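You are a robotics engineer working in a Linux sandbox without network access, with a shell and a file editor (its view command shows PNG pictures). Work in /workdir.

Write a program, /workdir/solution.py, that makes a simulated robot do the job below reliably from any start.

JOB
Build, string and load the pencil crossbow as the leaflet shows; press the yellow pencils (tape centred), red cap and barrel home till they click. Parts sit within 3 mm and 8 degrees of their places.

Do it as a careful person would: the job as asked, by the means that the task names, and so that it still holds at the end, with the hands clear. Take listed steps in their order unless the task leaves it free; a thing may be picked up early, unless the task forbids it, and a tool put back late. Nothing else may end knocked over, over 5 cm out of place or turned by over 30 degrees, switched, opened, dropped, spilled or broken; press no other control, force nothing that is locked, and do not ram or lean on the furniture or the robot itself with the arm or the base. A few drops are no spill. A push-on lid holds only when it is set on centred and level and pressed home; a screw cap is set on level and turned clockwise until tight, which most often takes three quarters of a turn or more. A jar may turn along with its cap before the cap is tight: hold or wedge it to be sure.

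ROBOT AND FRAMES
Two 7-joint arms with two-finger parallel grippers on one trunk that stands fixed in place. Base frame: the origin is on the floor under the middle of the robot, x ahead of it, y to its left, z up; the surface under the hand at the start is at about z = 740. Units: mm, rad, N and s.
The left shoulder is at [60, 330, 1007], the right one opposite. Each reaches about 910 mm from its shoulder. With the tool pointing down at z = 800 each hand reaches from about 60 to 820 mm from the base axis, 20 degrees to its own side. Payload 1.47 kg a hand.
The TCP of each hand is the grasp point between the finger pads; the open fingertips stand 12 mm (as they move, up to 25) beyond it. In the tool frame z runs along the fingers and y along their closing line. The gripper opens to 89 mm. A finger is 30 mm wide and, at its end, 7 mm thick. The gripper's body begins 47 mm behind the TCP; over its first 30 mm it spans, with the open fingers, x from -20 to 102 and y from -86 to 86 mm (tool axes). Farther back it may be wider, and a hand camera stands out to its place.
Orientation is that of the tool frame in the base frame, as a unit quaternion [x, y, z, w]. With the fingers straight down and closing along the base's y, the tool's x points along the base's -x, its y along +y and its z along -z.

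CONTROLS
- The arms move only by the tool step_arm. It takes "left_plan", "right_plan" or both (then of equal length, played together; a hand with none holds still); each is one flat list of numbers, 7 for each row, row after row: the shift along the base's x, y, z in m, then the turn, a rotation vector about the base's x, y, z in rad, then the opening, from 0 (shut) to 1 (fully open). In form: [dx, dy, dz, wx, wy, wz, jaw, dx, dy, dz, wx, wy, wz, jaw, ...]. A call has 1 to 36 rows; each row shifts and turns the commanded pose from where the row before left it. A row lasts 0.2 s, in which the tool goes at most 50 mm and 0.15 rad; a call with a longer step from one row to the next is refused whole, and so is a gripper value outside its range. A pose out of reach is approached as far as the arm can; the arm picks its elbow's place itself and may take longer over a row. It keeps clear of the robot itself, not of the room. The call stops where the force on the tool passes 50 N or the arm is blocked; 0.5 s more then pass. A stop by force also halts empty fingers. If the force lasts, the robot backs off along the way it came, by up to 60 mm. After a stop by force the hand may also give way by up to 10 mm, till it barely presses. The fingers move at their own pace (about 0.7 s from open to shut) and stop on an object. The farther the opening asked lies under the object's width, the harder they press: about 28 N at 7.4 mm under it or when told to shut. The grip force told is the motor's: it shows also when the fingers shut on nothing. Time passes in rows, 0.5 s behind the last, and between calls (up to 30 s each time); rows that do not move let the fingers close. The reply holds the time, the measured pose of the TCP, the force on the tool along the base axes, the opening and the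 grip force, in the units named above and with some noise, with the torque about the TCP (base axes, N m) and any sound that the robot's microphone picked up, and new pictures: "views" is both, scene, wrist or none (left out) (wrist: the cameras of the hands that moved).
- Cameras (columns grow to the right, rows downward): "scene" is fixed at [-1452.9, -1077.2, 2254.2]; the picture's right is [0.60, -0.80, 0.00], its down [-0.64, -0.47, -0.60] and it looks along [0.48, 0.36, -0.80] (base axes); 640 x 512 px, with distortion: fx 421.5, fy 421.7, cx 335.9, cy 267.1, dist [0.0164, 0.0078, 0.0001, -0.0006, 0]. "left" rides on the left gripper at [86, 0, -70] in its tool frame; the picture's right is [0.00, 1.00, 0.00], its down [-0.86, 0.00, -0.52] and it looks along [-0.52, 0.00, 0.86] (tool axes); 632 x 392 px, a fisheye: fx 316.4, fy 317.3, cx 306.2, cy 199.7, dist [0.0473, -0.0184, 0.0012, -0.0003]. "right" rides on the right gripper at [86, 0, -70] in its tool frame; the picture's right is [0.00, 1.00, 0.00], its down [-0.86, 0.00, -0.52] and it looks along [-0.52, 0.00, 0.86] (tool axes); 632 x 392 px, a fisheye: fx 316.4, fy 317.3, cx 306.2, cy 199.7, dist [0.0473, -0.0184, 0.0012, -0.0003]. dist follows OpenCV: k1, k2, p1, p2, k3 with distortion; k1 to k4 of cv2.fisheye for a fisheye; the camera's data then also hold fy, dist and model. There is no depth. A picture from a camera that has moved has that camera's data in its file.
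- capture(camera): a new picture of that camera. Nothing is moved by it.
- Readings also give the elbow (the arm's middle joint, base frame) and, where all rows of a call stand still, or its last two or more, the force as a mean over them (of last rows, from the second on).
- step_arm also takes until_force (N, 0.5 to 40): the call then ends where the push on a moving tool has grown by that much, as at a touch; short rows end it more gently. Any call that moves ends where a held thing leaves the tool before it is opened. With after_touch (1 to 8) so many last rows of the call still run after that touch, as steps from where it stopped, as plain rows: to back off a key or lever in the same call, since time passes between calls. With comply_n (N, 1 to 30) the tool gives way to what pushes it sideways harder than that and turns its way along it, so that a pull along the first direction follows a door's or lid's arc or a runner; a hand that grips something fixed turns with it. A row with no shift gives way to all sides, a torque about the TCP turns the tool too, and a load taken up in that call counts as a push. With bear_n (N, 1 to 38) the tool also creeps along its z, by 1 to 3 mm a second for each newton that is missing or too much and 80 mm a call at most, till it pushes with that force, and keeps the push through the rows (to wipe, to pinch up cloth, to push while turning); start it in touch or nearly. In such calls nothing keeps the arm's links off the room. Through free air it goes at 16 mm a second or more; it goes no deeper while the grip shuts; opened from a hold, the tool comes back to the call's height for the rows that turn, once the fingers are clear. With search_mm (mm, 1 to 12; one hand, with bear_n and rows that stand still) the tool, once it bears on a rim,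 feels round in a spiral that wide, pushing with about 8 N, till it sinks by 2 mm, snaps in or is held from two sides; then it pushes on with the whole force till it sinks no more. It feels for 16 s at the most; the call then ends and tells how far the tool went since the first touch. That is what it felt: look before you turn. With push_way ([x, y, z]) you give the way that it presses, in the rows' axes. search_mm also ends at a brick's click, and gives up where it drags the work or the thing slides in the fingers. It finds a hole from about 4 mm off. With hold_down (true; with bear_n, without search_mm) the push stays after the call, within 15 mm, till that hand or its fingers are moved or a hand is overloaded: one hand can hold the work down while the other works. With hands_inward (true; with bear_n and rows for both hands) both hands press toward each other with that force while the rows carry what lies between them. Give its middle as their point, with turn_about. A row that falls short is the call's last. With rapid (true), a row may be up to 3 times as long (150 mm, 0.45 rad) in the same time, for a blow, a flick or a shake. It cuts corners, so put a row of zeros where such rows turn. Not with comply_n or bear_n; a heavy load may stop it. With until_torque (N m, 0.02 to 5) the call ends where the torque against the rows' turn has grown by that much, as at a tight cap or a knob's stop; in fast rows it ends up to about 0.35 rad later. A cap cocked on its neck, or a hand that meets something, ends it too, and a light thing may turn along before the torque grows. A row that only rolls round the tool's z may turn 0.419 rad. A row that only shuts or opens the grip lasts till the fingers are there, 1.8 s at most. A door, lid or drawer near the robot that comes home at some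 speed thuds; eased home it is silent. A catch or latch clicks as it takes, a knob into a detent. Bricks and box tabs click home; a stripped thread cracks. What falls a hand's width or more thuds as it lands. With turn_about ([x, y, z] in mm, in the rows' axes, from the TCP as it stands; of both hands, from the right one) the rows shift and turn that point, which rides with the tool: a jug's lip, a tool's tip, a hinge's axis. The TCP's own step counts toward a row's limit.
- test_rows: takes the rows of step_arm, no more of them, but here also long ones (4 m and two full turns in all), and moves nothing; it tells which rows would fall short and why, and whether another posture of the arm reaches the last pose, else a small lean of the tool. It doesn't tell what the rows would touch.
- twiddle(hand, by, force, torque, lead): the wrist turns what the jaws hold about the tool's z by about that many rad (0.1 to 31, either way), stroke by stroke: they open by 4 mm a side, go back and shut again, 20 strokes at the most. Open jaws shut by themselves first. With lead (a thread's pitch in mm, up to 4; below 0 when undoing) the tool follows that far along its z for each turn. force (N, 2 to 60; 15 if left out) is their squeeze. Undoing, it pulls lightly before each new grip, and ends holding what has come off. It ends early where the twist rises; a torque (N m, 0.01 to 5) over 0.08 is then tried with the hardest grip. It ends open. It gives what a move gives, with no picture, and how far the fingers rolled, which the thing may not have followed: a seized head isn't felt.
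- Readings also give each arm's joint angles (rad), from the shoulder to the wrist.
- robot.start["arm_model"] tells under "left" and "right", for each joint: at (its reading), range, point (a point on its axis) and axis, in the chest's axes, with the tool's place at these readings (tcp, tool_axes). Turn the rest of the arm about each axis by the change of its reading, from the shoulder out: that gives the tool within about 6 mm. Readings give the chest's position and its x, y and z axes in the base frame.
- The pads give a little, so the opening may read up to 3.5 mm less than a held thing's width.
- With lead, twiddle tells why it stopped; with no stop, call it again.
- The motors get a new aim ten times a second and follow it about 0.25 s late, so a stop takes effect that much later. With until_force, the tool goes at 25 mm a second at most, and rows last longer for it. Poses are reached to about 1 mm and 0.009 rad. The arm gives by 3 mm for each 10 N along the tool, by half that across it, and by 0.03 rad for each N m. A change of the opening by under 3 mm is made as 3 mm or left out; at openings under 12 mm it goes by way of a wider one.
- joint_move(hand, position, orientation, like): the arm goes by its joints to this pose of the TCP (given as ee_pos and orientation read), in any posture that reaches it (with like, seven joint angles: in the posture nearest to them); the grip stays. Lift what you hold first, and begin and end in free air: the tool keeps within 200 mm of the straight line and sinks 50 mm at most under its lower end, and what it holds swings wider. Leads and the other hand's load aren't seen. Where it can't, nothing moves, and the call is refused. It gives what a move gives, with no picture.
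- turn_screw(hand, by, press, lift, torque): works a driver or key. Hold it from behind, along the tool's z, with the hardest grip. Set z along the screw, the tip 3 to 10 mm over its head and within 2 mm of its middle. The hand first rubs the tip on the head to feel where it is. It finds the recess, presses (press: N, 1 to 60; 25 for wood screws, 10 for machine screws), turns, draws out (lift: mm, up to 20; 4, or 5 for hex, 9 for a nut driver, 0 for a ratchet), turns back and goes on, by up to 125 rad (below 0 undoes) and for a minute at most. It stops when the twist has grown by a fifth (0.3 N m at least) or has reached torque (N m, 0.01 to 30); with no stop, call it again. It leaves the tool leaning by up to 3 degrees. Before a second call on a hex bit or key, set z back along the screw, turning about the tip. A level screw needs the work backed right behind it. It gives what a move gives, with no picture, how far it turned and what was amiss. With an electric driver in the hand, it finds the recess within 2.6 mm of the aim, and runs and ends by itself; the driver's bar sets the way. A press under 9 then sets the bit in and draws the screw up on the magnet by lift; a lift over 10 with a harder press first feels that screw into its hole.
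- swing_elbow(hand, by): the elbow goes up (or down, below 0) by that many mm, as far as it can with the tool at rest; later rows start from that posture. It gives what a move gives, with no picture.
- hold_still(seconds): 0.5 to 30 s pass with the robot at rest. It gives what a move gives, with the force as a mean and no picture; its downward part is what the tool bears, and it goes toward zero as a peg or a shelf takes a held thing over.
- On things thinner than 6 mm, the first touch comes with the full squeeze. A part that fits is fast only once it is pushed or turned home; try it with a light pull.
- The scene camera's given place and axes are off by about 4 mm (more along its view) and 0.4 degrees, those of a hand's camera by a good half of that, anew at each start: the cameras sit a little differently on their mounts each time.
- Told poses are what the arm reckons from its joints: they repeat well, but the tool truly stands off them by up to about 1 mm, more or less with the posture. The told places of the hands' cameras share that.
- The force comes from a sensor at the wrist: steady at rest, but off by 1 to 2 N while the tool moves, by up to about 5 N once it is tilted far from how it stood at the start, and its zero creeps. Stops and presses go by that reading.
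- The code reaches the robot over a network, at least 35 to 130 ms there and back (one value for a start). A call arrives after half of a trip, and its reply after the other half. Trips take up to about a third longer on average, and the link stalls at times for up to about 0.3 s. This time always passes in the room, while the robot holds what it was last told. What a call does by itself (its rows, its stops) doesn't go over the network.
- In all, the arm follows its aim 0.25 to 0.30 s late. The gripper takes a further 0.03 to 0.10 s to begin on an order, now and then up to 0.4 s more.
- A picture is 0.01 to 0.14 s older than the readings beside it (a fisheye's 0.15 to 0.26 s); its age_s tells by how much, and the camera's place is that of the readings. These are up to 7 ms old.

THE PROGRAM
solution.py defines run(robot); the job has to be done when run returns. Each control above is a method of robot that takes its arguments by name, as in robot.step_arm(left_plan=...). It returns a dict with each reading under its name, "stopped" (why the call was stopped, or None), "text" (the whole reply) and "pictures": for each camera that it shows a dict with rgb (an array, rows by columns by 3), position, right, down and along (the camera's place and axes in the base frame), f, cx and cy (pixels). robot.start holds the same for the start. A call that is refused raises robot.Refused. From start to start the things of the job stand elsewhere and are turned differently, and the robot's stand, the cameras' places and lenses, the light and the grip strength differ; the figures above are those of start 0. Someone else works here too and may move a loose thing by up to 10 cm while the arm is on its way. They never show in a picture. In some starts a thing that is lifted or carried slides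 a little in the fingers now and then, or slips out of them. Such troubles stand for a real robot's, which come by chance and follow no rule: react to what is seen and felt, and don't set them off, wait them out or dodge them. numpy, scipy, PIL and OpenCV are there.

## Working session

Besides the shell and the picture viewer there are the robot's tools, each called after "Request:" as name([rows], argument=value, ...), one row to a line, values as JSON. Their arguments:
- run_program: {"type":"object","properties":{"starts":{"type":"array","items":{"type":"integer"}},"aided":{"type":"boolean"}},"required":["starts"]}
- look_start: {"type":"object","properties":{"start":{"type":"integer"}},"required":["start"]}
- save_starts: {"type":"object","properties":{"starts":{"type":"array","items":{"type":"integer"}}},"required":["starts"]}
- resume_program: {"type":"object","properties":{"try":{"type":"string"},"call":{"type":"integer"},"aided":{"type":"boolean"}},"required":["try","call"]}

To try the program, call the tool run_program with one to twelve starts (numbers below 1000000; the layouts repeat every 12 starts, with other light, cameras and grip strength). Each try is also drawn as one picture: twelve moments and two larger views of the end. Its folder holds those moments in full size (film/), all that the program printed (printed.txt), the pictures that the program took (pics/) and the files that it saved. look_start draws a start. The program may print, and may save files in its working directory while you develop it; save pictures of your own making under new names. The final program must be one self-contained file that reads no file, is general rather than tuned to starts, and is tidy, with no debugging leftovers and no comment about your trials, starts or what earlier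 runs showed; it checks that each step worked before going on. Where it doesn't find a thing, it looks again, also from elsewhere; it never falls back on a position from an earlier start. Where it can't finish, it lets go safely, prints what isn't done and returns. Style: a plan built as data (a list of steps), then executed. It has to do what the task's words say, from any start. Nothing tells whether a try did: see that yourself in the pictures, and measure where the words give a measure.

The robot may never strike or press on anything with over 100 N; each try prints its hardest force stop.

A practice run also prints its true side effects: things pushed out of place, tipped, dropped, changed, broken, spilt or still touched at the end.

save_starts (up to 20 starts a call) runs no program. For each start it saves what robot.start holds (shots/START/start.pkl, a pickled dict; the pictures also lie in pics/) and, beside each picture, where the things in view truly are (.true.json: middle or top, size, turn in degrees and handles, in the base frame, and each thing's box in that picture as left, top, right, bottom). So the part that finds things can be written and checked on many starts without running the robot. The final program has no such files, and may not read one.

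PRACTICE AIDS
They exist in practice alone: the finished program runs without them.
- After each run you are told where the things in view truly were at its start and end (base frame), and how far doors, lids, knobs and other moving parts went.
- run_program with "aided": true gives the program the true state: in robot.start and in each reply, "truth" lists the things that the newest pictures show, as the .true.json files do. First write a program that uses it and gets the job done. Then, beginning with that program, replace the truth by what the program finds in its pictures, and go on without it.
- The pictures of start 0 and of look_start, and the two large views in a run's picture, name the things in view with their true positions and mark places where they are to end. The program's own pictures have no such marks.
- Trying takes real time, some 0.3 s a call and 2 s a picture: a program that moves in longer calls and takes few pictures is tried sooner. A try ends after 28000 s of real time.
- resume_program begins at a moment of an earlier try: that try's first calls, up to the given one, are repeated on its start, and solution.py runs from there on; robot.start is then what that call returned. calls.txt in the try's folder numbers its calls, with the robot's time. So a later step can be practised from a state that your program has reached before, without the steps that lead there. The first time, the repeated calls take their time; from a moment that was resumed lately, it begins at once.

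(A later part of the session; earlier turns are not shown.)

```bash
cd /workdir && cat src/a_*.py src/b_*.py
```

```text
"""Builds, strings and loads the pencil crossbow.

Every part is found by fitting a solid model of it to the edges in the pictures of the hand cameras.
Lengths are in mm, angles in degrees unless they are rotation vectors, and poses are 4 x 4 matrices.
"""
import collections
import functools
import itertools

import cv2
import numpy as np
from scipy.spatial import ConvexHull
from scipy.spatial.transform import Rotation

HANDS = ("left", "right")
EX, EY, EZ = np.eye(3)


class Failure(Exception):
    """A step that could not be done."""


# ---------------------------------------------------------------- poses

def pose(rotation=None, place=(0, 0, 0)):
    T = np.eye(4)
    if rotation is not None:
        T[:3, :3] = rotation
    T[:3, 3] = place
    return T


def shift(x=0.0, y=0.0, z=0.0):
    return pose(None, (x, y, z))


def rotation(vector):
    return cv2.Rodrigues(np.array(vector, float))[0]


def rotation_vector(R):
    return Rotation.from_matrix(R[:3, :3]).as_rotvec()


def turn(axis, degrees):
    return pose(rotation(np.radians(degrees) * np.asarray(axis, float)))


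def inverse(T):
    return pose(T[:3, :3].T, -T[:3, :3].T @ T[:3, 3])


def apply(T, points):
    return np.asarray(points, float) @ T[:3, :3].T + T[:3, 3]


def unit(v):
    v = np.asarray(v, float)
    return v / np.maximum(np.linalg.norm(v, axis=-1, keepdims=True), 1e-12)


def nudged(T, twist):
    """T shifted by twist[:3] and turned about its own origin by twist[3:], both along the outer axes."""
    return pose(rotation(twist[3:]) @ T[:3, :3], T[:3, 3] + twist[:3])


def twist_between(A, B):
    """The nudge that takes A to B."""
    return np.r_[B[:3, 3] - A[:3, 3], rotation_vector(B[:3, :3] @ A[:3, :3].T)]


def apart(A, B):
    """Distance and angle between two poses."""
    d = twist_between(A, B)
    return np.linalg.norm(d[:3]), np.degrees(np.linalg.norm(d[3:]))


def heading(v):
    return np.degrees(np.arctan2(v[1], v[0]))


def wrap(degrees):
    return (degrees + 180) % 360 - 180


def angle(a, b):
    return np.degrees(np.arccos(np.clip(unit(a) @ unit(b), -1, 1)))


def raised(T, by):
    return shift(z=by) @ T


DOWN = turn(EY, 180)


# ---------------------------------------------------------------- solid models

def box(x0, x1, y0, y1, z0, z1):
    return np.array(list(itertools.product((x0, x1), (y0, y1), (z0, z1))), float)


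def rod(stations, sides=12, phase=0.0):
    """A convex body of revolution about x, from (x, radius) pairs."""
    a = np.radians(phase) + 2 * np.pi * np.arange(sides) / sides
    return np.vstack([np.c_[np.full(sides, x), r * np.cos(a), r * np.sin(a)] for x, r in stations])


def mirrored(pieces, axis):
    return pieces + [p * np.where(np.arange(3) == axis, -1, 1) for p in pieces]


def faces_and_edges(vertices):
    hull = ConvexHull(vertices)
    planes, face = [], []
    for e in hull.equations:
        same = [i for i, p in enumerate(planes) if np.abs(p - e).max() < 1e-4]
        face.append(same[0] if same else len(planes))
        if not same:
            planes.append(e)
    edges = []
    for i, corners in enumerate(hull.simplices):
        for k, j in enumerate(hull.neighbors[i]):
            if j > i and face[i] != face[j]:
                edges.append((corners[k - 1], corners[k - 2], face[i], face[j]))
    return np.array(planes), edges


class Shape:
    """A union of convex pieces, with sample points along its real edges."""

    def __init__(self, pieces, spacing=1.5, crease=40):
        self.pieces = [np.asarray(p, float) for p in pieces]
        self.corners = np.vstack(self.pieces)
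        self.centre = (self.corners.min(0) + self.corners.max(0)) / 2
        self.half = np.ptp(self.corners, axis=0) / 2
        self.radius = np.linalg.norm(self.corners - self.centre, axis=1).max()
        solids = [faces_and_edges(p) for p in self.pieces]
        self.planes = np.vstack([s[0] for s in solids])
        self.first = np.cumsum([0] + [len(s[0]) for s in solids[:-1]])
        volumes = [ConvexHull(p).volume for p in self.pieces]
        self.weight_centre = np.average([p.mean(0) for p in self.pieces], axis=0, weights=volumes)
        rows, offset = [], 0
        for vertices, (planes, edges) in zip(self.pieces, solids):
            for a, b, f, g in edges:
                length = np.linalg.norm(vertices[b] - vertices[a])
                count = int(round(length / max(spacing, length / 40)))
                rows += [np.r_[offset + a, offset + b, (k + .5) / count, planes[f, :3], planes[g, :3]]
                         for k in range(count)]
            offset += len(vertices)
        rows = np.array(rows)
        a, b = self.corners[rows[:, 0].astype(int)], self.corners[rows[:, 1].astype(int)]
        points, along, n1, n2 = a + (b - a) * rows[:, 2:3], unit(b - a), rows[:, 3:6], rows[:, 6:9]
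        ring = np.radians(np.arange(3.7, 360, 10))
        around = np.cos(ring)[:, None, None] * n1 + np.sin(ring)[:, None, None] * np.cross(along, n1)
        filled = (self.depth(points + 0.12 * around) > 0).mean(0)
        alone = 0.5 - np.arccos(np.clip((n1 * n2).sum(1), -1, 1)) / (2 * np.pi)
        hollow = (filled > 0.56) & (filled < 0.9)
        keep = hollow | (filled < 0.44) | (np.abs(filled - alone) < 0.03) & (alone > 0.4)
        keep &= ~np.tril(np.linalg.norm(points[:, None] - points, axis=2) < 0.3 * spacing, -1)[:, keep].any(1) | (alone > 0.4)
        self.points, self.along, self.n1, self.n2 = points[keep], along[keep], n1[keep], n2[keep]
        self.sharp = (hollow | (alone < 0.5 - crease / 360))[keep]
        self.hollow = hollow[keep]
        self.skin = np.vstack([self.corners, self.points])

    def depth(self, points):
        """How far inside the shape the points are; outside, minus a lower bound of the distance."""
        d = points @ self.planes[:, :3].T + self.planes[:, 3]
        return -np.maximum.reduceat(d, self.first, axis=-1).min(-1)

    def hides(self, points, eye):
        """Whether the shape stands between each point and the eye."""
        at = points @ self.planes[:, :3].T + self.planes[:, 3]
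        rate = (eye - points) @ self.planes[:, :3].T
        rate = np.where(np.abs(rate) < 1e-9, 1e-9, rate)
        t = -(at + 0.03) / rate
        enter = np.maximum.reduceat(np.where(rate < 0, t, 0), self.first, axis=-1)
        leave = np.minimum.reduceat(np.where(rate > 0, t, 1), self.first, axis=-1)
        return (np.maximum(enter, 0) < np.minimum(leave, 1)).any(-1)


# ---------------------------------------------------------------- the parts, the jig and the hand

TABLE = 740.0
BOARD = 9.0
JIG_TOP = 26.0
RACK_RESTS = [(x, y, 7.5, 23.3) for x in (-80, -40, 0, 40) for y in (-40, 60)] + [
    (80, 45, 7.5, 23.7), (80, 95, 7.5, 23.7), (80, -94.4, 9.3, 23.1), (80, -20, 5, 26.5)]
TRAY_RESTS = [(-43, -121.5, 6.5, 19.4), (-43, 121.5, 6.5, 19.4)]


def prism(outline, y0, y1):
    """An outline of (x, z) pairs, drawn out along y."""
    return np.array([[x, y, z] for x, z in outline for y in (y0, y1)], float)


def swapped(pieces, order):
    return [p[:, order] for p in pieces]


def sleeve(length, outer, inner, bottom=None):
    """A square tube along x with a chamfered mouth; with a bottom, its -x end is shut."""
    def wall(out, hole, half):
        rear = [(-length, hole + 1.1), (1.1 - length, hole)] if bottom is None else [(-length, hole)]
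        return prism([(-length, out), (length, out), (length, hole + 1.1), (length - 1.1, hole)] + rear, -half, half)

    pieces = mirrored([wall(outer[1], inner[1], outer[0])], 2)
    pieces += mirrored(swapped([wall(outer[0], inner[0], outer[1])], [0, 2, 1]), 1)
    return pieces + ([] if bottom is None else [box(-length, bottom, -inner[0], inner[0], -inner[1], inner[1])])


def jig_shape():
    """Its origin is on the table under the saddle, and x points the way the crossbow shoots."""
    rim = prism([(14.5, 48), (18.5, 48), (18.5, 52.5), (15.65, 52.5), (14.5, 51.35)], -18.5, 18.5)
    clip = prism([(8.65, 53), (11.9, 53), (11.9, 59.8), (10.35, 59.8), (8.65, 57)], 30.3, 38.1)
    pieces = [box(-165, 75, -87.5, 87.5, 0, 26.1), box(-18.5, 18.5, -18.5, 18.5, 26.1, 48),
              box(24.8, 56.1, -8.9, 8.9, 26.1, 67.7), box(-91.4, -81.6, -12.4, 12.4, 26.1, 60)]
    sides = [box(-11.9, 11.9, 30.3, 38.1, 26.1, 53), box(-91.4, -81.6, 8.8, 12.4, 60, 65.7)]
    return Shape(pieces + mirrored([rim], 0) + mirrored(swapped([rim], [1, 0, 2]) + sides + mirrored([clip], 0), 1))


def board_shape(rests):
    """A board with rests on it, each given as x, y, half width and height."""
    return Shape([box(-110, 110, -150, 150, 0, BOARD)] +
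                 [box(x - half, x + half, y - 3.2, y + 3.2, BOARD, top) for x, y, half, top in rests])


def saddle_shape():
    return Shape([box(-14, 14, -14, 14, 0, 5)] + mirrored(mirrored([box(9, 14, 9, 14, 5, 19.5)], 0), 1), 1.2)


def cap_shape():
    side = [box(-17.1, 17.1, 14.85, 17.1, 0, 5.9), box(8.5, 20.55, 4.6, 7.4, 9.2, 16.2),
            box(43.4, 55.2, 4.6, 7.4, 9.2, 16.2), box(5.8, 8.5, 2.5, 7.4, 9.2, 16.2)]
    side += mirrored([box(14.55, 17.1, 9.1, 14.85, 0, 5.9)], 0)
    return Shape([box(-17.1, 17.1, -17.1, 17.1, 5.9, 9.2), box(17.1, 55.2, -7.4, 7.4, 5.9, 9.2)] + mirrored(side, 1), 1.2)


def peg_shape():
    upper = prism([(-44.2, 20.75), (-7.5, 18.8), (20, 18.4), (27.7, 16.9), (27.7, 14.3), (21.6, 12.25),
                   (-7.5, 12.25), (-44.2, 18.5)], -4.65, 4.65)
    lower = upper * [1, 1, -1] + [0, 0, 24.5]
    return Shape(sleeve(12.8, (10.85, 6.1), (8.45, 3.8), -9.9) + [upper, lower, box(-5.4, 4.8, -5.75, 5.75, 6.1, 20.4)], 1.2)


def tip_shape():
    upright = shift(-5.45) @ turn(EY, -90)
    pin = [apply(upright, rod([(6.7, 2.8), (21.15, 2.8)])), apply(upright, rod([(17.7, 3.6), (19.9, 3.6)]))]
    return Shape(sleeve(11.5, (11.5, 6.7), (8.45, 3.8), -9.15) + pin, 1.2)


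SHAPES = {
    "jig": jig_shape(),
    "rack": board_shape(RACK_RESTS),
    "tray": board_shape(TRAY_RESTS),
    "label": Shape([box(13, 99, -144, -130, BOARD - 1, BOARD)]),
    "leaflet": Shape([prism([(0, 0), (147, 264), (294, 0)], -211.3, 211.3)]),
    "saddle": saddle_shape(),
    "cap": cap_shape(),
    "band": Shape(sleeve(7.1, (10.9, 6.1), (8.4, 3.8)), 1.0),
    "peg": peg_shape(),
    "tip": tip_shape(),
    "yellow": Shape([rod([(-87.5, 4), (87.5, 4)], 6), rod([(-14, 4.02), (14, 4.02)], 6)]),
    "green": Shape([rod([(-87.5, 4), (87.5, 4)], 6)]),
    "barrel": Shape([rod([(-40, 3.95), (40, 3.95)], 16)]),
    "dart": Shape([rod([(-79.7, 1.45), (0, 1.45)]), rod([(0, 5.95), (11.9, 5.95), (14.3, 4.9), (16.7, 3.1)], 16)], 1.2),
}
SYMMETRIES = {kind: [np.eye(4)] for kind in SHAPES}
SYMMETRIES["saddle"] = [turn(EZ, a) for a in (0, 90, 180, 270)]
SYMMETRIES["band"] = [np.eye(4)] + [turn(axis, 180) for axis in (EX, EY, EZ)]
SYMMETRIES["yellow"] = SYMMETRIES["green"] = SYMMETRIES["barrel"] = [np.eye(4), turn(EZ, 180)]


def fingertip(opening):
    """How far the fingertips stand beyond the TCP."""
    return np.interp(opening, [0, 13, 22, 31, 45, 67, 89], [24.6, 25.3, 25.1, 25.0, 23.4, 19.5, 12.2])


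@functools.lru_cache(None)
def fingers_at(opening):
    gap, end = opening / 2, fingertip(opening)
    plate = [(s * x, z) for s in (-1, 1) for x, z in ((16, end - 45), (16, end - 2.3), (13.7, end))]
    pad = [(s * x, z) for s in (-1, 1) for x, z in ((14.6, end - 39), (14.6, end - 3.4), (12.3, end - 1.1))]
    return Shape(mirrored([prism(plate, gap + 1.9, gap + 6.75), prism(pad, gap, gap + 1.9)], 1))


def fingers(opening):
    return fingers_at(round(2 * max(opening, 0)) / 2)


@functools.lru_cache(None)
def knuckles(opening):
    """The fingers' parts behind their plates."""
    gap, end = opening / 2, fingertip(opening)
    return Shape(mirrored([box(-10.5, 10.5, gap + 6.75, gap + 11.5, end - 45, end - 9), box(-17, 17, 0, gap + 28, -47, end - 45)], 1), 3)


@functools.lru_cache(None)
def palm(opening):
    """The gripper's body with its camera and the wrist, a little larger than they are."""
    wide = 65 + 0.27 * opening
    return Shape([box(-24, 24, -wide, wide, -77, -45), box(-44, 44, -wide, wide, -150, -75), box(24, 108, -24, 24, -107, -45),
                  apply(turn(EY, 90), rod([(150, 57), (290, 57)], 8))], 8)


def hand_shapes(opening):
    return [fingers(opening), knuckles(round(opening)), palm(30 * np.ceil(opening / 30))]
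```

```bash
cd /workdir && cat src/c_*.py
```

```text
# ---------------------------------------------------------------- cameras

class Mount:
    """Where a hand's camera sits, with the errors found by calibration."""

    # shift and turn on the hand, focal length, principal point, offset of the arm's reckoning
    SPREAD = np.array([2.5] * 3 + [0.005] * 3 + [0.004, 2.5, 2.5] + [0.6] * 3)

    def __init__(self, tool, picture):
        self.told = inverse(tool) @ camera_pose(picture)
        self.error = np.zeros(12)
        self.wood = np.array([0.03, -0.25])

    def place(self):
        return nudged(self.told, self.error[:6])

    def true_tool(self, reading):
        return shift(*self.error[9:]) @ reading

    def reading_for(self, tool):
        return shift(*-self.error[9:]) @ tool


def camera_pose(picture):
    axes = np.array([picture["right"], picture["down"], picture["along"]], float).T
    return pose(Rotation.from_matrix(axes).as_matrix(), picture["position"])


class View:
    """One picture of a hand camera."""

    SPREAD = np.array([0.35] * 3 + [0.0015] * 3)

    def __init__(self, hand, mount, picture, tcp, opening):
        self.hand, self.mount, self.opening = hand, mount, opening
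        self.rgb = np.ascontiguousarray(picture["rgb"])
        self.smooth = cv2.GaussianBlur(255 * (self.rgb.astype(np.float32) / 255) ** 1.6, (0, 0), 0.7)
        self.size = np.array(self.rgb.shape[1::-1])
        self.focal = np.array([picture["f"], picture["fy"]])
        self.middle = np.array([picture["cx"], picture["cy"]])
        self.dist = np.array(picture["dist"], float)
        self.reading = pose(camera_pose(picture)[:3, :3] @ mount.told[:3, :3].T, tcp)
        self.error = np.zeros(6)
        self.maps = {}

    def tool(self):
        return nudged(self.mount.true_tool(self.reading), self.error)

    def camera(self):
        return self.tool() @ self.mount.place()

    def eye(self):
        return self.camera()[:3, 3]

    def bend(self, theta):
        t, k = theta * theta, self.dist
        return 1 + t * (k[0] + t * (k[1] + t * (k[2] + t * k[3])))

    def project(self, points):
        q = apply(inverse(self.camera()), points)
        r = np.maximum(np.hypot(q[..., 0], q[..., 1]), 1e-9)
        theta = np.arctan2(r, q[..., 2])
        lens = self.mount.error[6:9]
        scale = theta * self.bend(np.minimum(theta, 1.4)) / r * (1 + lens[0])
        return self.middle + lens[1:] + self.focal * q[..., :2] * scale[..., None]

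    def rays(self, pixels):
        lens = self.mount.error[6:9]
        xy = (np.asarray(pixels, float) - self.middle - lens[1:]) / self.focal / (1 + lens[0])
        d = np.maximum(np.linalg.norm(xy, axis=-1), 1e-9)
        theta = d
        for _ in range(5):
            theta = d / self.bend(theta)
        q = np.concatenate([xy * (np.sin(theta) / d)[..., None], np.cos(theta)[..., None]], -1)
        return q @ self.camera()[:3, :3].T

    def at_height(self, pixels, z):
        d, eye = self.rays(pixels), self.eye()
        return eye + d * ((z - eye[2]) / np.minimum(d[..., 2], -1e-3))[..., None]

    def inside(self, pixels, margin=4):
        near_middle = np.linalg.norm((pixels - self.middle) / self.focal, axis=-1) < 1.08
        return ((pixels > margin) & (pixels < self.size - 1 - margin)).all(-1) & near_middle


def sample(image, pixels):
    m = np.asarray(pixels, np.float32)
    flat = m.reshape(-1, 2)
    count = len(flat)
    flat = np.resize(flat, (-(-max(count, 1) // 256), 256, 2)) if count else np.zeros((1, 256, 2), np.float32)
    out = cv2.remap(image, flat, None, cv2.INTER_LINEAR, borderMode=cv2.BORDER_REPLICATE)
    return out.reshape((-1,) + image.shape[2:])[:count].reshape(m.shape[:-1] + image.shape[2:])


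# ---------------------------------------------------------------- fitting models to edges

LOOSE = np.array([30.0] * 3 + [0.5] * 3)
BLUR_SPREAD = 0.25  # pixels by which blur and shading may swell or shrink an outline


class Body:
    """A shape at a pose: in the base frame, or in a tool's frame where a hand is named.

    spread says how far a fit may move it, in its own axes; None leaves it where it is.
    """

    def __init__(self, shape, T, spread=None, hand=None, colour=None):
        self.shape, self.T, self.hand, self.colour = shape, T, hand, colour
        self.spread = None if spread is None else np.array(spread, float)
        self.score = self.support = self.swell = self.agreement = self.merit = 0.0

    def middle(self):
        return apply(self.T, self.shape.centre)

    def heights(self):
        z = self.shape.corners @ self.T[2, :3] + self.T[2, 3]
        return z.min(), z.max()

    def seen_at(self, view):
        if self.hand is None:
            return self.T
        return view.tool() @ self.T if self.hand == view.hand else None


def in_line(eye, a, size_a, b, size_b):
    """Whether two balls may overlap as seen from the eye."""
    widths = [np.degrees(np.arcsin(size / d)) if size < d else 180
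              for size, d in ((size_a, np.linalg.norm(a - eye)), (size_b, np.linalg.norm(b - eye)))]
    return angle(a - eye, b - eye) < sum(widths)


def visible_edges(view, body, others, most=None):
    """Indices of the body's edge samples that the view shows, and which of them lie on its outline."""
    T, s, eye = body.seen_at(view), body.shape, view.eye()
    local = apply(inverse(T), eye)
    to_eye = unit(local - s.points)
    f1, f2 = (to_eye * s.n1).sum(1), (to_eye * s.n2).sum(1)
    outline = (f1 * f2 < 0) & ~s.hollow
    index = np.flatnonzero((outline | s.sharp & (np.maximum(f1, f2) > 0)) & view.inside(view.project(apply(T, s.points))))
    index = index[::1 + len(index) // (most or 9999)]
    index = index[~s.hides(s.points[index], local)]
    for other in others:
        O = None if other is body else other.seen_at(view)
        if O is not None and len(index) and in_line(eye, apply(T, s.centre), s.radius, apply(O, other.shape.centre), other.shape.radius):
            back = inverse(O)
            index = index[~other.shape.hides(apply(back @ T, s.points[index]), apply(back, eye))]
    return index, outline[index]


def find_edges(view, pixels, normals, reach, likeness=None, outward=None):
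    """Looks across each expected edge. Gives the offset of the edge found, and how much it counts."""
    steps = np.arange(-reach - 1, reach + 1.01, 0.5)
    line = pixels[:, None] + normals[:, None] * steps[:, None]
    side = np.c_[-normals[:, 1], normals[:, 0]][:, None]
    profile = sum(sample(view.smooth, line + k * side) for k in (-1.5, 0, 1.5)) / 3
    slope = np.linalg.norm(profile[:, 2:] - profile[:, :-2], axis=2)
    contrast = 0.65 * slope / (profile[:, 1:-1].mean(2) + 20)
    peak = (slope[:, 1:-1] >= slope[:, 2:]) & (slope[:, 1:-1] >= slope[:, :-2])
    worth = peak * np.sqrt(contrast[:, 1:-1]) * np.exp(-0.5 * (steps[2:-2] / (0.7 * reach)) ** 2)
    if likeness is not None:
        out = (normals * outward[:, None] * 2.0)[:, None]
        within, beyond = sample(likeness, line[:, 2:-2] - out), sample(likeness, line[:, 2:-2] + out)
        agrees = np.where(outward[:, None] != 0, 0.15 + 0.5 * within + np.clip(within - beyond, 0, 1), 0.3 + within)
        worth = worth * agrees
    row, j = np.arange(len(pixels)), worth.argmax(1) + 1
    a, b, c = slope[row, j - 1], slope[row, j], slope[row, j + 1]
    offset = steps[j + 1] + 0.5 * np.clip(0.5 * (a - c) / np.minimum(a - 2 * b + c, -1e-6), -1, 1)
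    return offset, np.clip((contrast[row, j] - 0.015) / 0.05, 0, 1) * (worth.max(1) > 0)


def expected_edges(view, body, others, most=None):
    """The body's edge samples in the picture: indices, pixels, normals, outward sides, and shares of a full sample."""
    index, outline = visible_edges(view, body, others, most)
    T, s = body.seen_at(view), body.shape
    points = s.points[index]
    pixels, along, out = view.project(apply(T, [points, points + 0.1 * s.along[index], points + 0.1 * (s.n1 + s.n2)[index]]))
    along = along - pixels
    normals = unit(np.c_[-along[:, 1], along[:, 0]])
    outward = np.sign(((out - pixels) * normals).sum(1)) * outline
    share = np.linalg.norm(along, axis=1) / (0.1 * view.focal[0]) * np.linalg.norm(apply(T, points) - view.eye(), axis=1)
    return index, pixels, normals, outward, np.clip(share, 0, 1)


def measure(view, body, others, reach):
    """As expected_edges, but with the pixels at which edges were found, and with their weights."""
    index, pixels, normals, outward, share = expected_edges(view, body, others)
    if not len(index):
        return None
    likeness = colour_map(view, body.colour) if body.colour in HUES else None
    offset, weight = find_edges(view, pixels, normals, reach, likeness, outward)
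    return index, pixels + normals * offset[:, None], normals, outward, weight, share


def edge_field(view, colour, blur):
    """Blurred edge strength by doubled direction, and the gradient of the colour's likeness."""
    if (colour, blur) not in view.maps:
        gx, gy = (cv2.Sobel(view.smooth, -1, *d, scale=0.125) / (view.smooth.mean(2, keepdims=True) + 20) for d in ((1, 0), (0, 1)))
        doubled = np.dstack([(gx * gx - gy * gy).sum(2), 2 * (gx * gy).sum(2)])
        power = np.linalg.norm(doubled, axis=2, keepdims=True)
        like = colour_map(view, colour) if colour in HUES else np.zeros(view.rgb.shape[:2], np.float32)
        field = np.dstack([doubled / (power + 0.05 ** 2)] + [cv2.Sobel(like, -1, *d, scale=0.5) for d in ((1, 0), (0, 1))])
        view.maps[colour, blur] = cv2.GaussianBlur(field, (0, 0), blur) * blur / 1.5
    return view.maps[colour, blur]


def align(body, views, shifts, screens=(), most=120, blur=1.5):
    """Moves the body by that one of the shifts (outer axes) with which its edges agree best. Gives the agreement."""
    votes, total = np.zeros(len(shifts)), 1e-6
    for view in views:
        _, pixels, n, outward, share = expected_edges(view, body, list(screens) + own_fingers(view, [body]), most)
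        centre = apply(body.seen_at(view), body.shape.centre)
        moves = shifts if body.hand is None else shifts @ view.tool()[:3, :3].T
        field = sample(edge_field(view, body.colour, blur), pixels + (view.project(centre + moves) - view.project(centre))[:, None])
        wanted = np.c_[n[:, 0] ** 2 - n[:, 1] ** 2, 2 * n[:, 0] * n[:, 1], -n * outward[:, None]] * share[:, None]
        votes += field.reshape(len(shifts), -1) @ wanted.ravel()
        total += share.sum()
    votes = votes / total - 0.001 * np.linalg.norm(shifts, axis=1)
    body.T = shift(*shifts[votes.argmax()]) @ body.T
    return votes.max()


def grid(*spans, step=1.0):
    return np.array(list(itertools.product(*[step * np.arange(-round(s / step), round(s / step) + 1) for s in spans])))


def own_fingers(view, bodies):
    """The fingers of the view's hand as a screen, unless they are among the bodies."""
    shape = fingers(view.opening)
    return [] if any(b.shape is shape and b.hand == view.hand for b in bodies) else [Body(shape, np.eye(4), hand=view.hand)]


def fit(bodies, views, reaches=(6, 4, 2.5, 1.5), screens=(), calibrate=False, settle=True):
    """Moves the bodies, and the views a little, until the models lie on the pictures' edges.

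    screens are bodies that only hide things. Each body's score is the share of its edges that were found.
    """
    slots, spreads = {}, []
    mounts = list({id(v.mount): v.mount for v in views}.values()) if calibrate else []
    movers = [b for b in bodies if b.spread is not None]
    for thing in movers + (list(views) if settle else []) + mounts:
        slots[id(thing)] = len(spreads)
        spreads += list(thing.spread) + [BLUR_SPREAD] if isinstance(thing, Body) else list(thing.SPREAD)
    prior = 1 / np.array(spreads) ** 2
    starts = {id(b): b.T for b in movers}
    everything = list(bodies) + list(screens)
    for reach in reaches:
        found = []
        for view in views:
            others = everything + own_fingers(view, bodies)
            found += [(view, b, measure(view, b, others, reach)) for b in bodies if b.seen_at(view) is not None]
        found = [f for f in found if f[2] is not None]
        for tolerance in (max(0.6, reach / 2), max(0.5, reach / 4)):
            state = np.zeros(len(prior))
            for b in movers:
                state[slots[id(b)]:][:7] = np.r_[twist_between(np.eye(4), inverse(starts[id(b)]) @ b.T), b.swell]
            for thing in (list(views) if settle else []) + mounts:
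                state[slots[id(thing)]:][:len(thing.error)] = thing.error
            H, g = np.diag(prior), prior * state
            tally = {id(b): np.array([0.0, 1e-6]) for b in bodies}
            for view, body, (index, pixels, normals, outward, weight, share) in found:
                residual, columns, J = linearise(view, body, index, pixels, normals, outward, slots)
                w = weight * share / (1 + (residual / tolerance) ** 2) ** 2
                H[np.ix_(columns, columns)] += J.T @ (J * w[:, None])
                g[columns] += J.T @ (residual * w)
                tally[id(body)] += (weight * share * np.exp(-0.5 * (residual / 0.7) ** 2)).sum(), share.sum()
            step = -np.linalg.solve(H, g)
            for b in movers:
                b.T = b.T @ nudged(np.eye(4), step[slots[id(b)]:][:6])
                b.swell += step[slots[id(b)] + 6]
            for thing in (list(views) if settle else []) + mounts:
                thing.error = thing.error + step[slots[id(thing)]:][:len(thing.error)]
    for b in bodies:
        b.score, b.support = tally[id(b)][0] / tally[id(b)][1], tally[id(b)][1]
    return bodies[0]


def linearise(view, body, index, pixels, normals, outward, slots):
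    """Residuals in pixels, and their derivatives by the unknowns that have a slot."""
    T, tool = body.seen_at(view), view.tool()
    X = apply(T, body.shape.points[index])
    probe = view.project(X + 0.01 * np.vstack([np.zeros(3), np.eye(3)])[:, None])
    residual = ((probe[0] - pixels) * normals).sum(1) + body.swell * outward
    g = ((probe[1:] - probe[0]) * normals).sum(2).T / 0.01
    free = float(body.hand is None)
    columns, blocks = [], [np.zeros((len(X), 0))]

    def add(thing, *parts):
        if id(thing) in slots:
            blocks.extend(parts)
            columns.extend(slots[id(thing)] + np.arange(sum(p.shape[1] for p in parts)))

    add(body, g @ T[:3, :3], np.cross(X - T[:3, 3], g) @ T[:3, :3], outward[:, None])
    add(view, -g * free, -np.cross(X - tool[:3, 3], g) * free)
    add(view.mount, -g @ tool[:3, :3], -np.cross(X - view.eye(), g) @ tool[:3, :3],
        ((probe[0] - view.middle) * normals).sum(1, keepdims=True), normals, -g * free)
    return residual, np.array(columns, int), np.hstack(blocks)


def calibrate(jig, views):
    """Finds the errors of the cameras, and the jig's pose, from pictures of the jig and the open fingers."""
    for view in views:
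        alone = Body(jig.shape, jig.T, (8, 8, 8, 0.02, 0.02, 0.02))
        align(alone, [view], grid(14, 14, 0), most=400)
        fit([alone], [view], (6, 5, 4, 3, 2), settle=False)
        view.error = twist_between(view.mount.true_tool(view.reading), jig.T @ inverse(alone.T) @ view.tool())
    fit([jig], views, (2, 2, 2), calibrate=True)
    hands = [Body(fingers(v.opening), np.eye(4), hand=v.hand) for v in {v.hand: v for v in views}.values()]
    return fit([jig] + hands, views, (6, 4, 3, 2, 1.5), calibrate=True)
```

```bash
cd /workdir && cat src/d_*.py
```

```text
# ---------------------------------------------------------------- colours

# Colours are logs of red and blue over green, counted from those of the wooden boards.
HUES = {"green": (-0.73, -0.31), "blue": (-0.57, 0.76), "orange": (0.43, -0.57), "pink": (0.32, 0.25),
        "yellow": (0.08, -0.68), "red": (0.84, 0.11)}
BROWN, GREY = (0.19, -0.12), (-0.11, 0.14)


def chroma(view):
    if "chroma" not in view.maps:
        logs = np.log(cv2.GaussianBlur(view.rgb.astype(np.float32), (0, 0), 0.8) + 4)
        view.maps["chroma"] = np.dstack([logs[..., 0] - logs[..., 1], logs[..., 2] - logs[..., 1], logs.mean(2)])
    return view.maps["chroma"]


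def learn_wood(views):
    """Finds the colour that the boards have in the pictures of one camera."""
    pixels = np.vstack([chroma(v)[::3, ::3].reshape(-1, 3) for v in views])
    pixels, mount = pixels[pixels[:, 2] > np.percentile(pixels[:, 2], 60), :2], views[0].mount
    for width in (0.07, 0.06, 0.05, 0.04, 0.03, 0.03, 0.03):
        weight = np.exp(-0.5 * (((pixels - mount.wood) / width) ** 2).sum(1))
        mount.wood = weight @ pixels / weight.sum()


def ramp(x, low, high):
    return np.clip((x - low) / (high - low), 0, 1)


def relief(view):
    """How much brighter each pixel is than those around it, with boards and table brought to one level."""
    if "relief" not in view.maps:
        blueness = np.clip((chroma(view)[..., :2] - view.mount.wood) @ unit(GREY) / np.linalg.norm(GREY), 0, 1.3)
        level = chroma(view)[..., 2] + 0.24 * cv2.GaussianBlur(blueness, (0, 0), 1.0)
        around = cv2.medianBlur(np.clip(80 * (level - 2.8), 0, 255).astype(np.uint8), 81) / 80 + 2.806
        view.maps["relief"] = level - around
    return view.maps["relief"]


def colour_map(view, colour):
    """How much each pixel looks like the colour, from 0 to 1."""
    if colour not in view.maps:
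        tint, light = chroma(view)[..., :2] - view.mount.wood, chroma(view)[..., 2]
        if colour in HUES:
            size, way = np.linalg.norm(HUES[colour]), unit(HUES[colour])
            along, across = tint @ way, tint @ [-way[1], way[0]]
            like = ramp(along / size, 0.3, 0.6) * np.exp(-(across / (0.06 + 0.25 * np.abs(along))) ** 2)
        elif colour == "wood":
            like = np.exp(-0.5 * (tint ** 2).sum(2) / 0.055 ** 2)
        elif colour == "brown":
            like = np.exp(-0.5 * ((tint - BROWN) ** 2).sum(2) / 0.09 ** 2) * ramp(-relief(view), 0, 0.2)
        elif colour == "black":
            like = ramp(-relief(view), 0.4, 0.8) * ramp(tint @ unit(BROWN), 0.15, 0.05)
        elif colour == "rough":
            slope = np.sqrt(sum(cv2.Sobel(chroma(view) * np.float32([1.5, 1.5, 1]), -1, *d, scale=0.125) ** 2 for d in ((1, 0), (0, 1))).sum(2))
            vivid = cv2.dilate(ramp(np.linalg.norm(tint - [-0.05, 0.05], axis=2), 0.2, 0.35), np.ones((7, 7)))
            like = ramp(slope, 0.018, 0.04) * (1 - vivid)
        elif colour == "print":
            fine = light - cv2.GaussianBlur(light, (0, 0), 3)
            like = ramp(cv2.GaussianBlur(np.abs(fine), (0, 0), 4), 0.015, 0.04)
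        else:
            stands_out = np.maximum(ramp(relief(view), 0.05, 0.15), 0.6 * ramp(-relief(view), 0.12, 0.3))
            like = stands_out * ramp(np.linalg.norm(tint - [-0.06, 0.06], axis=2), 0.14, 0.08)
        view.maps[colour] = like.astype(np.float32)
    return view.maps[colour]


def outline_mask(view, pieces, T, margin):
    """1 in the picture where convex pieces stand, and for a margin of pixels around them."""
    mask = np.zeros(view.rgb.shape[:2], np.uint8)
    for piece in pieces:
        pixels = view.project(apply(T, ((piece[:, None] + piece) / 2).reshape(-1, 3)))
        cv2.fillConvexPoly(mask, cv2.convexHull(np.clip(pixels, -2000, 2000).round().astype(np.int32)), 1)
    return cv2.dilate(mask, np.ones((2 * margin + 1,) * 2))


def finger_mask(view):
    """1 where the hand stands in its camera's way."""
    if "fingers" not in view.maps:
        outline = zip(view.opening / 2 + np.array([0, 12, 0, 45]), fingertip(view.opening) - np.array([0, 0, 60, 60]))
        pieces = mirrored([np.array([[x, y, z] for y, z in outline for x in (-18, 18)])], 1)
        view.maps["fingers"] = outline_mask(view, pieces, view.tool(), 4)
    return view.maps["fingers"]


def shows(view, point, margin=15):
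    pixel = view.project(point)
    return bool(view.inside(pixel, margin)) and not sample(finger_mask(view), pixel)


# ---------------------------------------------------------------- searching the table

CELL = 3.0
BOARDS = ("jig", "rack", "tray")
AREA = (185, 960, -560, 700)


def unexplained(view, colour, known):
    """A colour's likeness, less what known bodies account for. Of a board, these are its edges and its rests."""
    mask = np.zeros(view.rgb.shape[:2], np.uint8)
    for body in [body for body in known if body.seen_at(view) is not None]:
        board = body.kind in BOARDS
        if colour != "black" or body.kind != "rack":
            mask |= outline_mask(view, body.shape.pieces[board:], body.seen_at(view), 4)
        if board:
            slab = body.shape.pieces[0]
            for a, b, _, _ in faces_and_edges(slab)[1]:
                line = view.project(apply(body.T, np.linspace(slab[a], slab[b], 16)))
                cv2.polylines(mask, [np.clip(line, -2000, 2000).round().astype(np.int32)], False, 1, 6)
    return cv2.GaussianBlur(colour_map(view, colour) * (1 - np.float32(0.8) * mask), (0, 0), 2 if colour == "rough" else 0.3)


def atlas(views, colour, height, area, known):
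    """A colour's likeness on a level plane over the table, as a mean over the views."""
    x, y = np.meshgrid(np.arange(*area[:2], CELL), np.arange(*area[2:], CELL), indexing="ij")
    points = np.dstack([x, y, np.full(x.shape, TABLE + height)])
    total, weights = np.zeros(x.shape), np.full(x.shape, 1e-3)
    for view in views:
        pixels = view.project(points)
        weight = view.inside(pixels) * (1 - sample(finger_mask(view), pixels)) * unit(view.eye() - points)[..., 2] ** 3
        total += weight * sample(unexplained(view, colour, known), pixels)
        weights += weight
    return (total / weights).astype(np.float32)


def match(views, probes, yaws, area=AREA, count=4, spacing=20.0, known=()):
    """The places and yaws on the table at which a pattern fits best, as (score, pose).

    Each probe is a colour, a height, points (x, y) and a weight: below 0 where the colour should be lacking.
    """
    margin = int(max(np.linalg.norm(p[2], axis=1).max() for p in probes) / CELL) + 2
    maps = {}
    for colour, height, _, _ in probes:
        if (colour, height) not in maps:
            maps[colour, height] = np.pad(atlas(views, colour, height, area, known), margin)
    rows, columns = np.array(next(iter(maps.values())).shape) - 2 * margin
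    best, best_yaw = np.full((rows, columns), -9, np.float32), np.zeros((rows, columns))
    for yaw in yaws:
        score = np.zeros_like(best)
        for colour, height, points, weight in probes:
            part = np.zeros_like(best)
            for i, j in margin + np.round(np.array(points) @ turn(EZ, yaw)[:2, :2].T / CELL).astype(int):
                part += maps[colour, height][i:i + rows, j:j + columns]
            score += part * (weight / len(points))
        best_yaw[score > best] = yaw
        best = np.maximum(best, score)
    found = []
    for _ in range(count):
        i, j = np.unravel_index(best.argmax(), best.shape)
        found.append((float(best[i, j]), shift(area[0] + CELL * i, area[2] + CELL * j, TABLE) @ turn(EZ, best_yaw[i, j])))
        cv2.circle(best, (int(j), int(i)), int(spacing / CELL), -9, -1)
    return found


def rim(x0, x1, y0, y1, inset, count=8):
    corners = np.array([(x0 + inset, y0 + inset), (x1 - inset, y0 + inset), (x1 - inset, y1 - inset), (x0 + inset, y1 - inset)])
    return np.vstack([np.linspace(a, b, count, endpoint=False) for a, b in zip(corners, np.roll(corners, -1, 0))])


def wooden(height, *limits):
    return [("wood", height, rim(*limits, 6), 1), ("wood", height, rim(*limits, -9), -1)]


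def lattice(xs, ys):
    return np.array(list(itertools.product(xs, ys)), float)


PATTERNS = {
    "jig": wooden(26, -165, 75, -87.5, 87.5) + [
        ("brown", 58, [(32, 0), (48, 0), (-14, 0), (0, 14), (0, -14), (0, 34), (0, -34), (-86, 6), (-86, -6)], 1)],
    "rack": wooden(BOARD, -110, 110, -150, 150) + [
        ("brown", 19, [(x + s * 6, y) for x, y, _, _ in RACK_RESTS for s in (-1, 1)], 1),
        ("green", 25, lattice([0, 40], [-60, 10, 80]), 0.4), ("yellow", 25, lattice([-80, -40], [-60, -15, 35, 80]), 0.4)],
    "tray": wooden(BOARD, -110, 110, -150, 150) + [("brown", 19, [r[:2] for r in TRAY_RESTS], 0.3)],
    "leaflet": [("print", z, lattice([z * 147 / 264], np.linspace(-190, 190, 12)), 0.33) for z in (0, 50, 110)] + [
        ("print", z, lattice([z * 147 / 264], [-235, 235]), -0.1) for z in (0, 50, 110)] + [
        ("print", 0, lattice([-16, -24], np.linspace(-190, 190, 12)), -0.7)],
}


ON_TABLE = (30, 30, 0.01, 1e-4, 1e-4, 0.2)
LEVEL = (30, 30, 30, 1e-4, 1e-4, 0.5)
ON_AXIS = (30, 30, 30, 1e-3, 0.1, 0.1)
COLOURS = {"saddle": "blue", "cap": "red", "tip": "orange", "yellow": "yellow", "green": "green", "barrel": "black",
           "band": "rough", "peg": "rough", "dart": "pale"}
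RODS = ("yellow", "green", "barrel", "dart")
LEAST_SCORE = collections.defaultdict(lambda: 0.45, peg=0.33, dart=0.4, barrel=0.58)


class Part(Body):
    """A body of a known kind."""

    def __init__(self, kind, T, spread=None, hand=None):
        super().__init__(SHAPES[kind], T, spread, hand, COLOURS.get(kind))
        self.kind = kind

    def spot(self):
        return self.T @ shift(*anchor(self.kind))

    def convincing(self):
        return self.score > LEAST_SCORE[self.kind]


def anchor(kind):
    """The point of a part at which its pattern is sighted."""
    return SHAPES[kind].centre if kind in ("peg", "dart") else SHAPES[kind].weight_centre


def ring(radius, count=12):
    return radius * np.array([[np.cos(a), np.sin(a)] for a in 2 * np.pi * np.arange(count) / count])


def part_pattern(kind, z):
    """The probes for a part whose middle is at a height, and the yaws to try."""
    colour = COLOURS[kind]
    if kind == "peg":
        return [(colour, z, lattice(range(-33, 34, 6), [-6, 0, 6]), 1), (colour, z, rim(-54, 54, -28, 28, 0, 5), -0.5)], range(0, 180, 10)
    if kind not in RODS:
        inner, outer = {"saddle": (9, 28), "cap": (11, 48), "tip": (6, 36), "band": (10, 26)}[kind]
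        return [(colour, z, np.vstack([ring(inner, 8), ring(inner / 2, 4)]), 1), (colour, z, ring(outer), -1)], [0]
    half = {"yellow": 84, "green": 84, "barrel": 37, "dart": 32}[kind]
    along = np.linspace(-half, half, 15)
    probes = [(colour, z, lattice(along[np.abs(along) > 15] if kind == "yellow" else along, [0]), 1),
              (colour, z, lattice(along, [-10, 10]), -1)]
    if kind == "dart":
        return probes + [("pink", z, lattice([36, 40, 44], [-2, 2]), 1.5)], range(0, 360, 3)
    return probes + [(colour, z, lattice([-half - 12, half + 12], [0]), -0.3)], np.arange(0, 180, 3 if half < 50 else 1.5)


@functools.lru_cache(None)
def resting_attitudes(kind):
    """The ways in which a part can lie on a level top."""
    shape = SHAPES[kind]
    hull, ups = ConvexHull(shape.corners), []
    for corners, plane in zip(shape.corners[hull.simplices], hull.equations):
        foot = shape.weight_centre - (plane[:3] @ shape.weight_centre + plane[3]) * plane[:3]
        if (np.linalg.lstsq(np.vstack([corners.T, np.ones(3)]), np.r_[foot, 1], rcond=None)[0] > -0.02).all():
            ups += [-plane[:3]] * all(angle(-plane[:3], S[:3, :3] @ up) > 10 for up in ups for S in SYMMETRIES[kind])
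    return [pose(Rotation.align_vectors([EZ], [up])[0].as_matrix()) for up in ups]


def attitudes(kind, spot, thorough):
    """Orientations from which to look for a part."""
    if kind in RODS:
        slopes = (0, 5, -5, 10, -10, 16, -16, 24, -24) if thorough else (0,)
        return [turn(EZ, heading(spot[:3, 0]) + yaw) @ turn(EY, slope) for yaw in (0, -2, 2) for slope in slopes]
    span = {"saddle": 90, "band": 180}.get(kind, 360)
    resting = [turn(EZ, yaw) @ R for R in resting_attitudes(kind) for yaw in range(0, span if R[2, 2] > 0.9 else 360, 12)]
    leaning = [turn(EZ, yaw + way) @ turn(EX, 20) @ turn(EZ, -way) for yaw in range(0, span, 12) for way in range(0, 360, 60)]
    any_way = [pose(R) for R in Rotation.random(900 * (kind == "tip"), random_state=1).as_matrix()]
    return resting + (leaning + any_way) * thorough


def gap(a, b, limit):
    """How far apart two bodies are, up to a limit; below 0 where they overlap."""
    if np.linalg.norm(a.middle() - b.middle()) < a.shape.radius + b.shape.radius + limit:
        for one, other in ((a, b), (b, a)):
            points = apply(inverse(other.T) @ one.T, one.shape.skin)
            points = points[(np.abs(points - other.shape.centre) < other.shape.half + limit).all(1)]
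            if len(points):
                limit = min(limit, -other.shape.depth(points).max())
    return limit


def clearance(body, others, limit):
    """How far a body is from the table and from other bodies, up to a limit."""
    low = body.heights()[0]
    limit = min(limit, low - TABLE)
    for other in others:
        if other.heights()[1] > low - limit:
            limit = gap(body, other, limit)
    return limit


def judge(part, place, views, screens):
    """Rates a fitted pose by its edges, by the colour that it covers and by whether the part could lie so."""
    part.agreement = align(part, views, np.zeros((1, 3)), screens, most=None, blur=0.8)
    part.merit = part.score + part.agreement
    if part.kind not in RODS:
        free = clearance(part, screens, 15)
        part.merit -= 0.2 * max(-free - 1.5, 0) + 0.02 * max(free - 2, 0)
        for view in views if part.colour in HUES else []:
            mask = outline_mask(view, part.shape.pieces, part.T, 0)
            near = outline_mask(view, [place + box(*[-0.9 * part.shape.radius, 0.9 * part.shape.radius] * 3)], np.eye(4), 0)
            like = colour_map(view, part.colour)
            part.merit += (like * mask).sum() / (np.maximum(like * near, mask).sum() + 1) / len(views)
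    return part


def levelled(part):
    """The nearest pose in which a part stands upright, if there is one within 25 degrees."""
    up = max((part.T[:3, :3] @ S[:3, 2] for S in SYMMETRIES[part.kind]), key=lambda up: up[2])
    if part.kind in RODS or angle(up, EZ) > 25:
        return None
    return nudged(part.T, np.r_[0, 0, 0, unit(np.cross(up, EZ)) * np.radians(angle(up, EZ))])


def recognise(kind, spot, views, screens, thorough):
    """The best fitting pose of a part that was sighted at a spot."""
    shape, place, seeds, fits = SHAPES[kind], spot[:3, 3], [], []
    scale = np.mean([v.focal[0] / np.linalg.norm(v.eye() - place) for v in views])
    shifts = grid(*{"peg": (14, 8, 8), "cap": (10, 6, 6)}.get(kind, (6, 6, 6)), step=2)

    def refine(T, spread=ON_AXIS if kind in RODS else LOOSE):
        part = Part(kind, T, spread)
        align(part, views, grid(3, 3, 3), screens)
        fits.append(judge(fit([part], views, (max(2.5 * scale, 3), 3, 2, 1.5), screens, settle=False), place, views, screens))

    for R in attitudes(kind, spot, thorough):
        part = Part(kind, shift(*place) @ R @ shift(*-anchor(kind)))
        moves = apply(R, shifts)
        moves[:, 2] = np.maximum(moves[:, 2], TABLE - 2 - part.heights()[0])
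        seeds.append((align(part, views, moves, most=None if kind in RODS else 100, blur=max(1.5, round(1.2 * scale))), part.T))
    for _, T in sorted(seeds, key=lambda seed: -seed[0])[:12 if thorough and kind not in RODS else 4]:
        refine(T)
    if kind == "tip":
        best = max(fits, key=lambda part: part.merit).T
        for yaw, flip in itertools.product((0, 90, 180, 270), (0, 180)):
            refine(best @ turn(EZ, yaw) @ turn(EX, flip))
    for part in sorted(fits, key=lambda part: -part.merit)[:3]:
        if levelled(part) is not None:
            refine(levelled(part), LEVEL)
            fits[-1].merit += 0.06 if part.colour == "rough" else 0.015
    return max(fits, key=lambda part: part.merit)


def sight(kind, views, area, known, heights, count=1):
    """The spots within an area that look most like a part, known bodies apart."""
    masks = [b for b in known if COLOURS[kind] in ("rough", "black") or b.kind not in BOARDS]
    masks += [Part("label", b.T) for b in masks if b.kind in ("rack", "tray")]
    matches = [(score, raised(T, z)) for z in heights for score, T in match(views, *part_pattern(kind, z), area, count, 32, masks)]
    spots = []
    for score, T in sorted(matches, key=lambda m: -m[0]):
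        if score > 0.2 and all(np.linalg.norm((T - other)[:2, 3]) > 28 for other in spots):
            log("      sight", kind, round(score, 2), T[:3, 3])
            spots.append(T)
    return spots[:count]


def focused(spot, colour, views):
    """A spot moved along the line of sight to where the views agree best on a colour around it."""
    ray = np.mean([view.eye() for view in views], axis=0) - spot[:3, 3]
    moves = np.outer(np.arange(max(TABLE + 4 - spot[2, 3], -36), 37, 2), ray / ray[2])
    points = spot[:3, 3] + moves[:, None] + grid(24, 24, 0, step=3)
    like = np.array([sample(colour_map(view, colour), view.project(points)) for view in views])
    return shift(*moves[(like.var(0).sum(1) / (like.mean(0).sum(1) + 1e-3)).argmin()]) @ spot


def identify(kind, spots, views, known, thorough):
    """The best fit of a part at any of the spots, or None where no view shows them."""
    fits = []
    for spot in spots:
        near = sorted((v for v in views if shows(v, spot[:3, 3])), key=lambda v: np.linalg.norm(v.eye() - spot[:3, 3]))[:3]
        if near:
            fits.append(recognise(kind, spot, near, known, thorough))
            if thorough and kind not in RODS and apart(fits[-1].spot(), spot)[0] > 5:
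                fits.append(recognise(kind, fits[-1].spot(), near, known, thorough))
            log("      fit", kind, fits[-1].middle(), "tilt", round(angle(fits[-1].T[:3, 2], EZ)), np.array([fits[-1].score, fits[-1].agreement, fits[-1].merit]))
    return max(fits, key=lambda part: part.merit if thorough else part.agreement, default=None)


def find_furniture(kind, views, taken):
    """The jig, a board or the leaflet, in pictures of the whole table."""
    for _, T in match(views, PATTERNS[kind], range(-45, 46, 2) if kind == "leaflet" else range(0, 360, 3), spacing=60):
        body = Part(kind, T, ON_TABLE)
        if all(np.linalg.norm(body.middle() - other.middle()) > 150 for other in taken):
            return fit([body], views, (12, 8, 5, 3) if kind == "jig" else (6, 4, 3, 2), taken, settle=False)
    raise Failure(f"the {kind} was not found")
```

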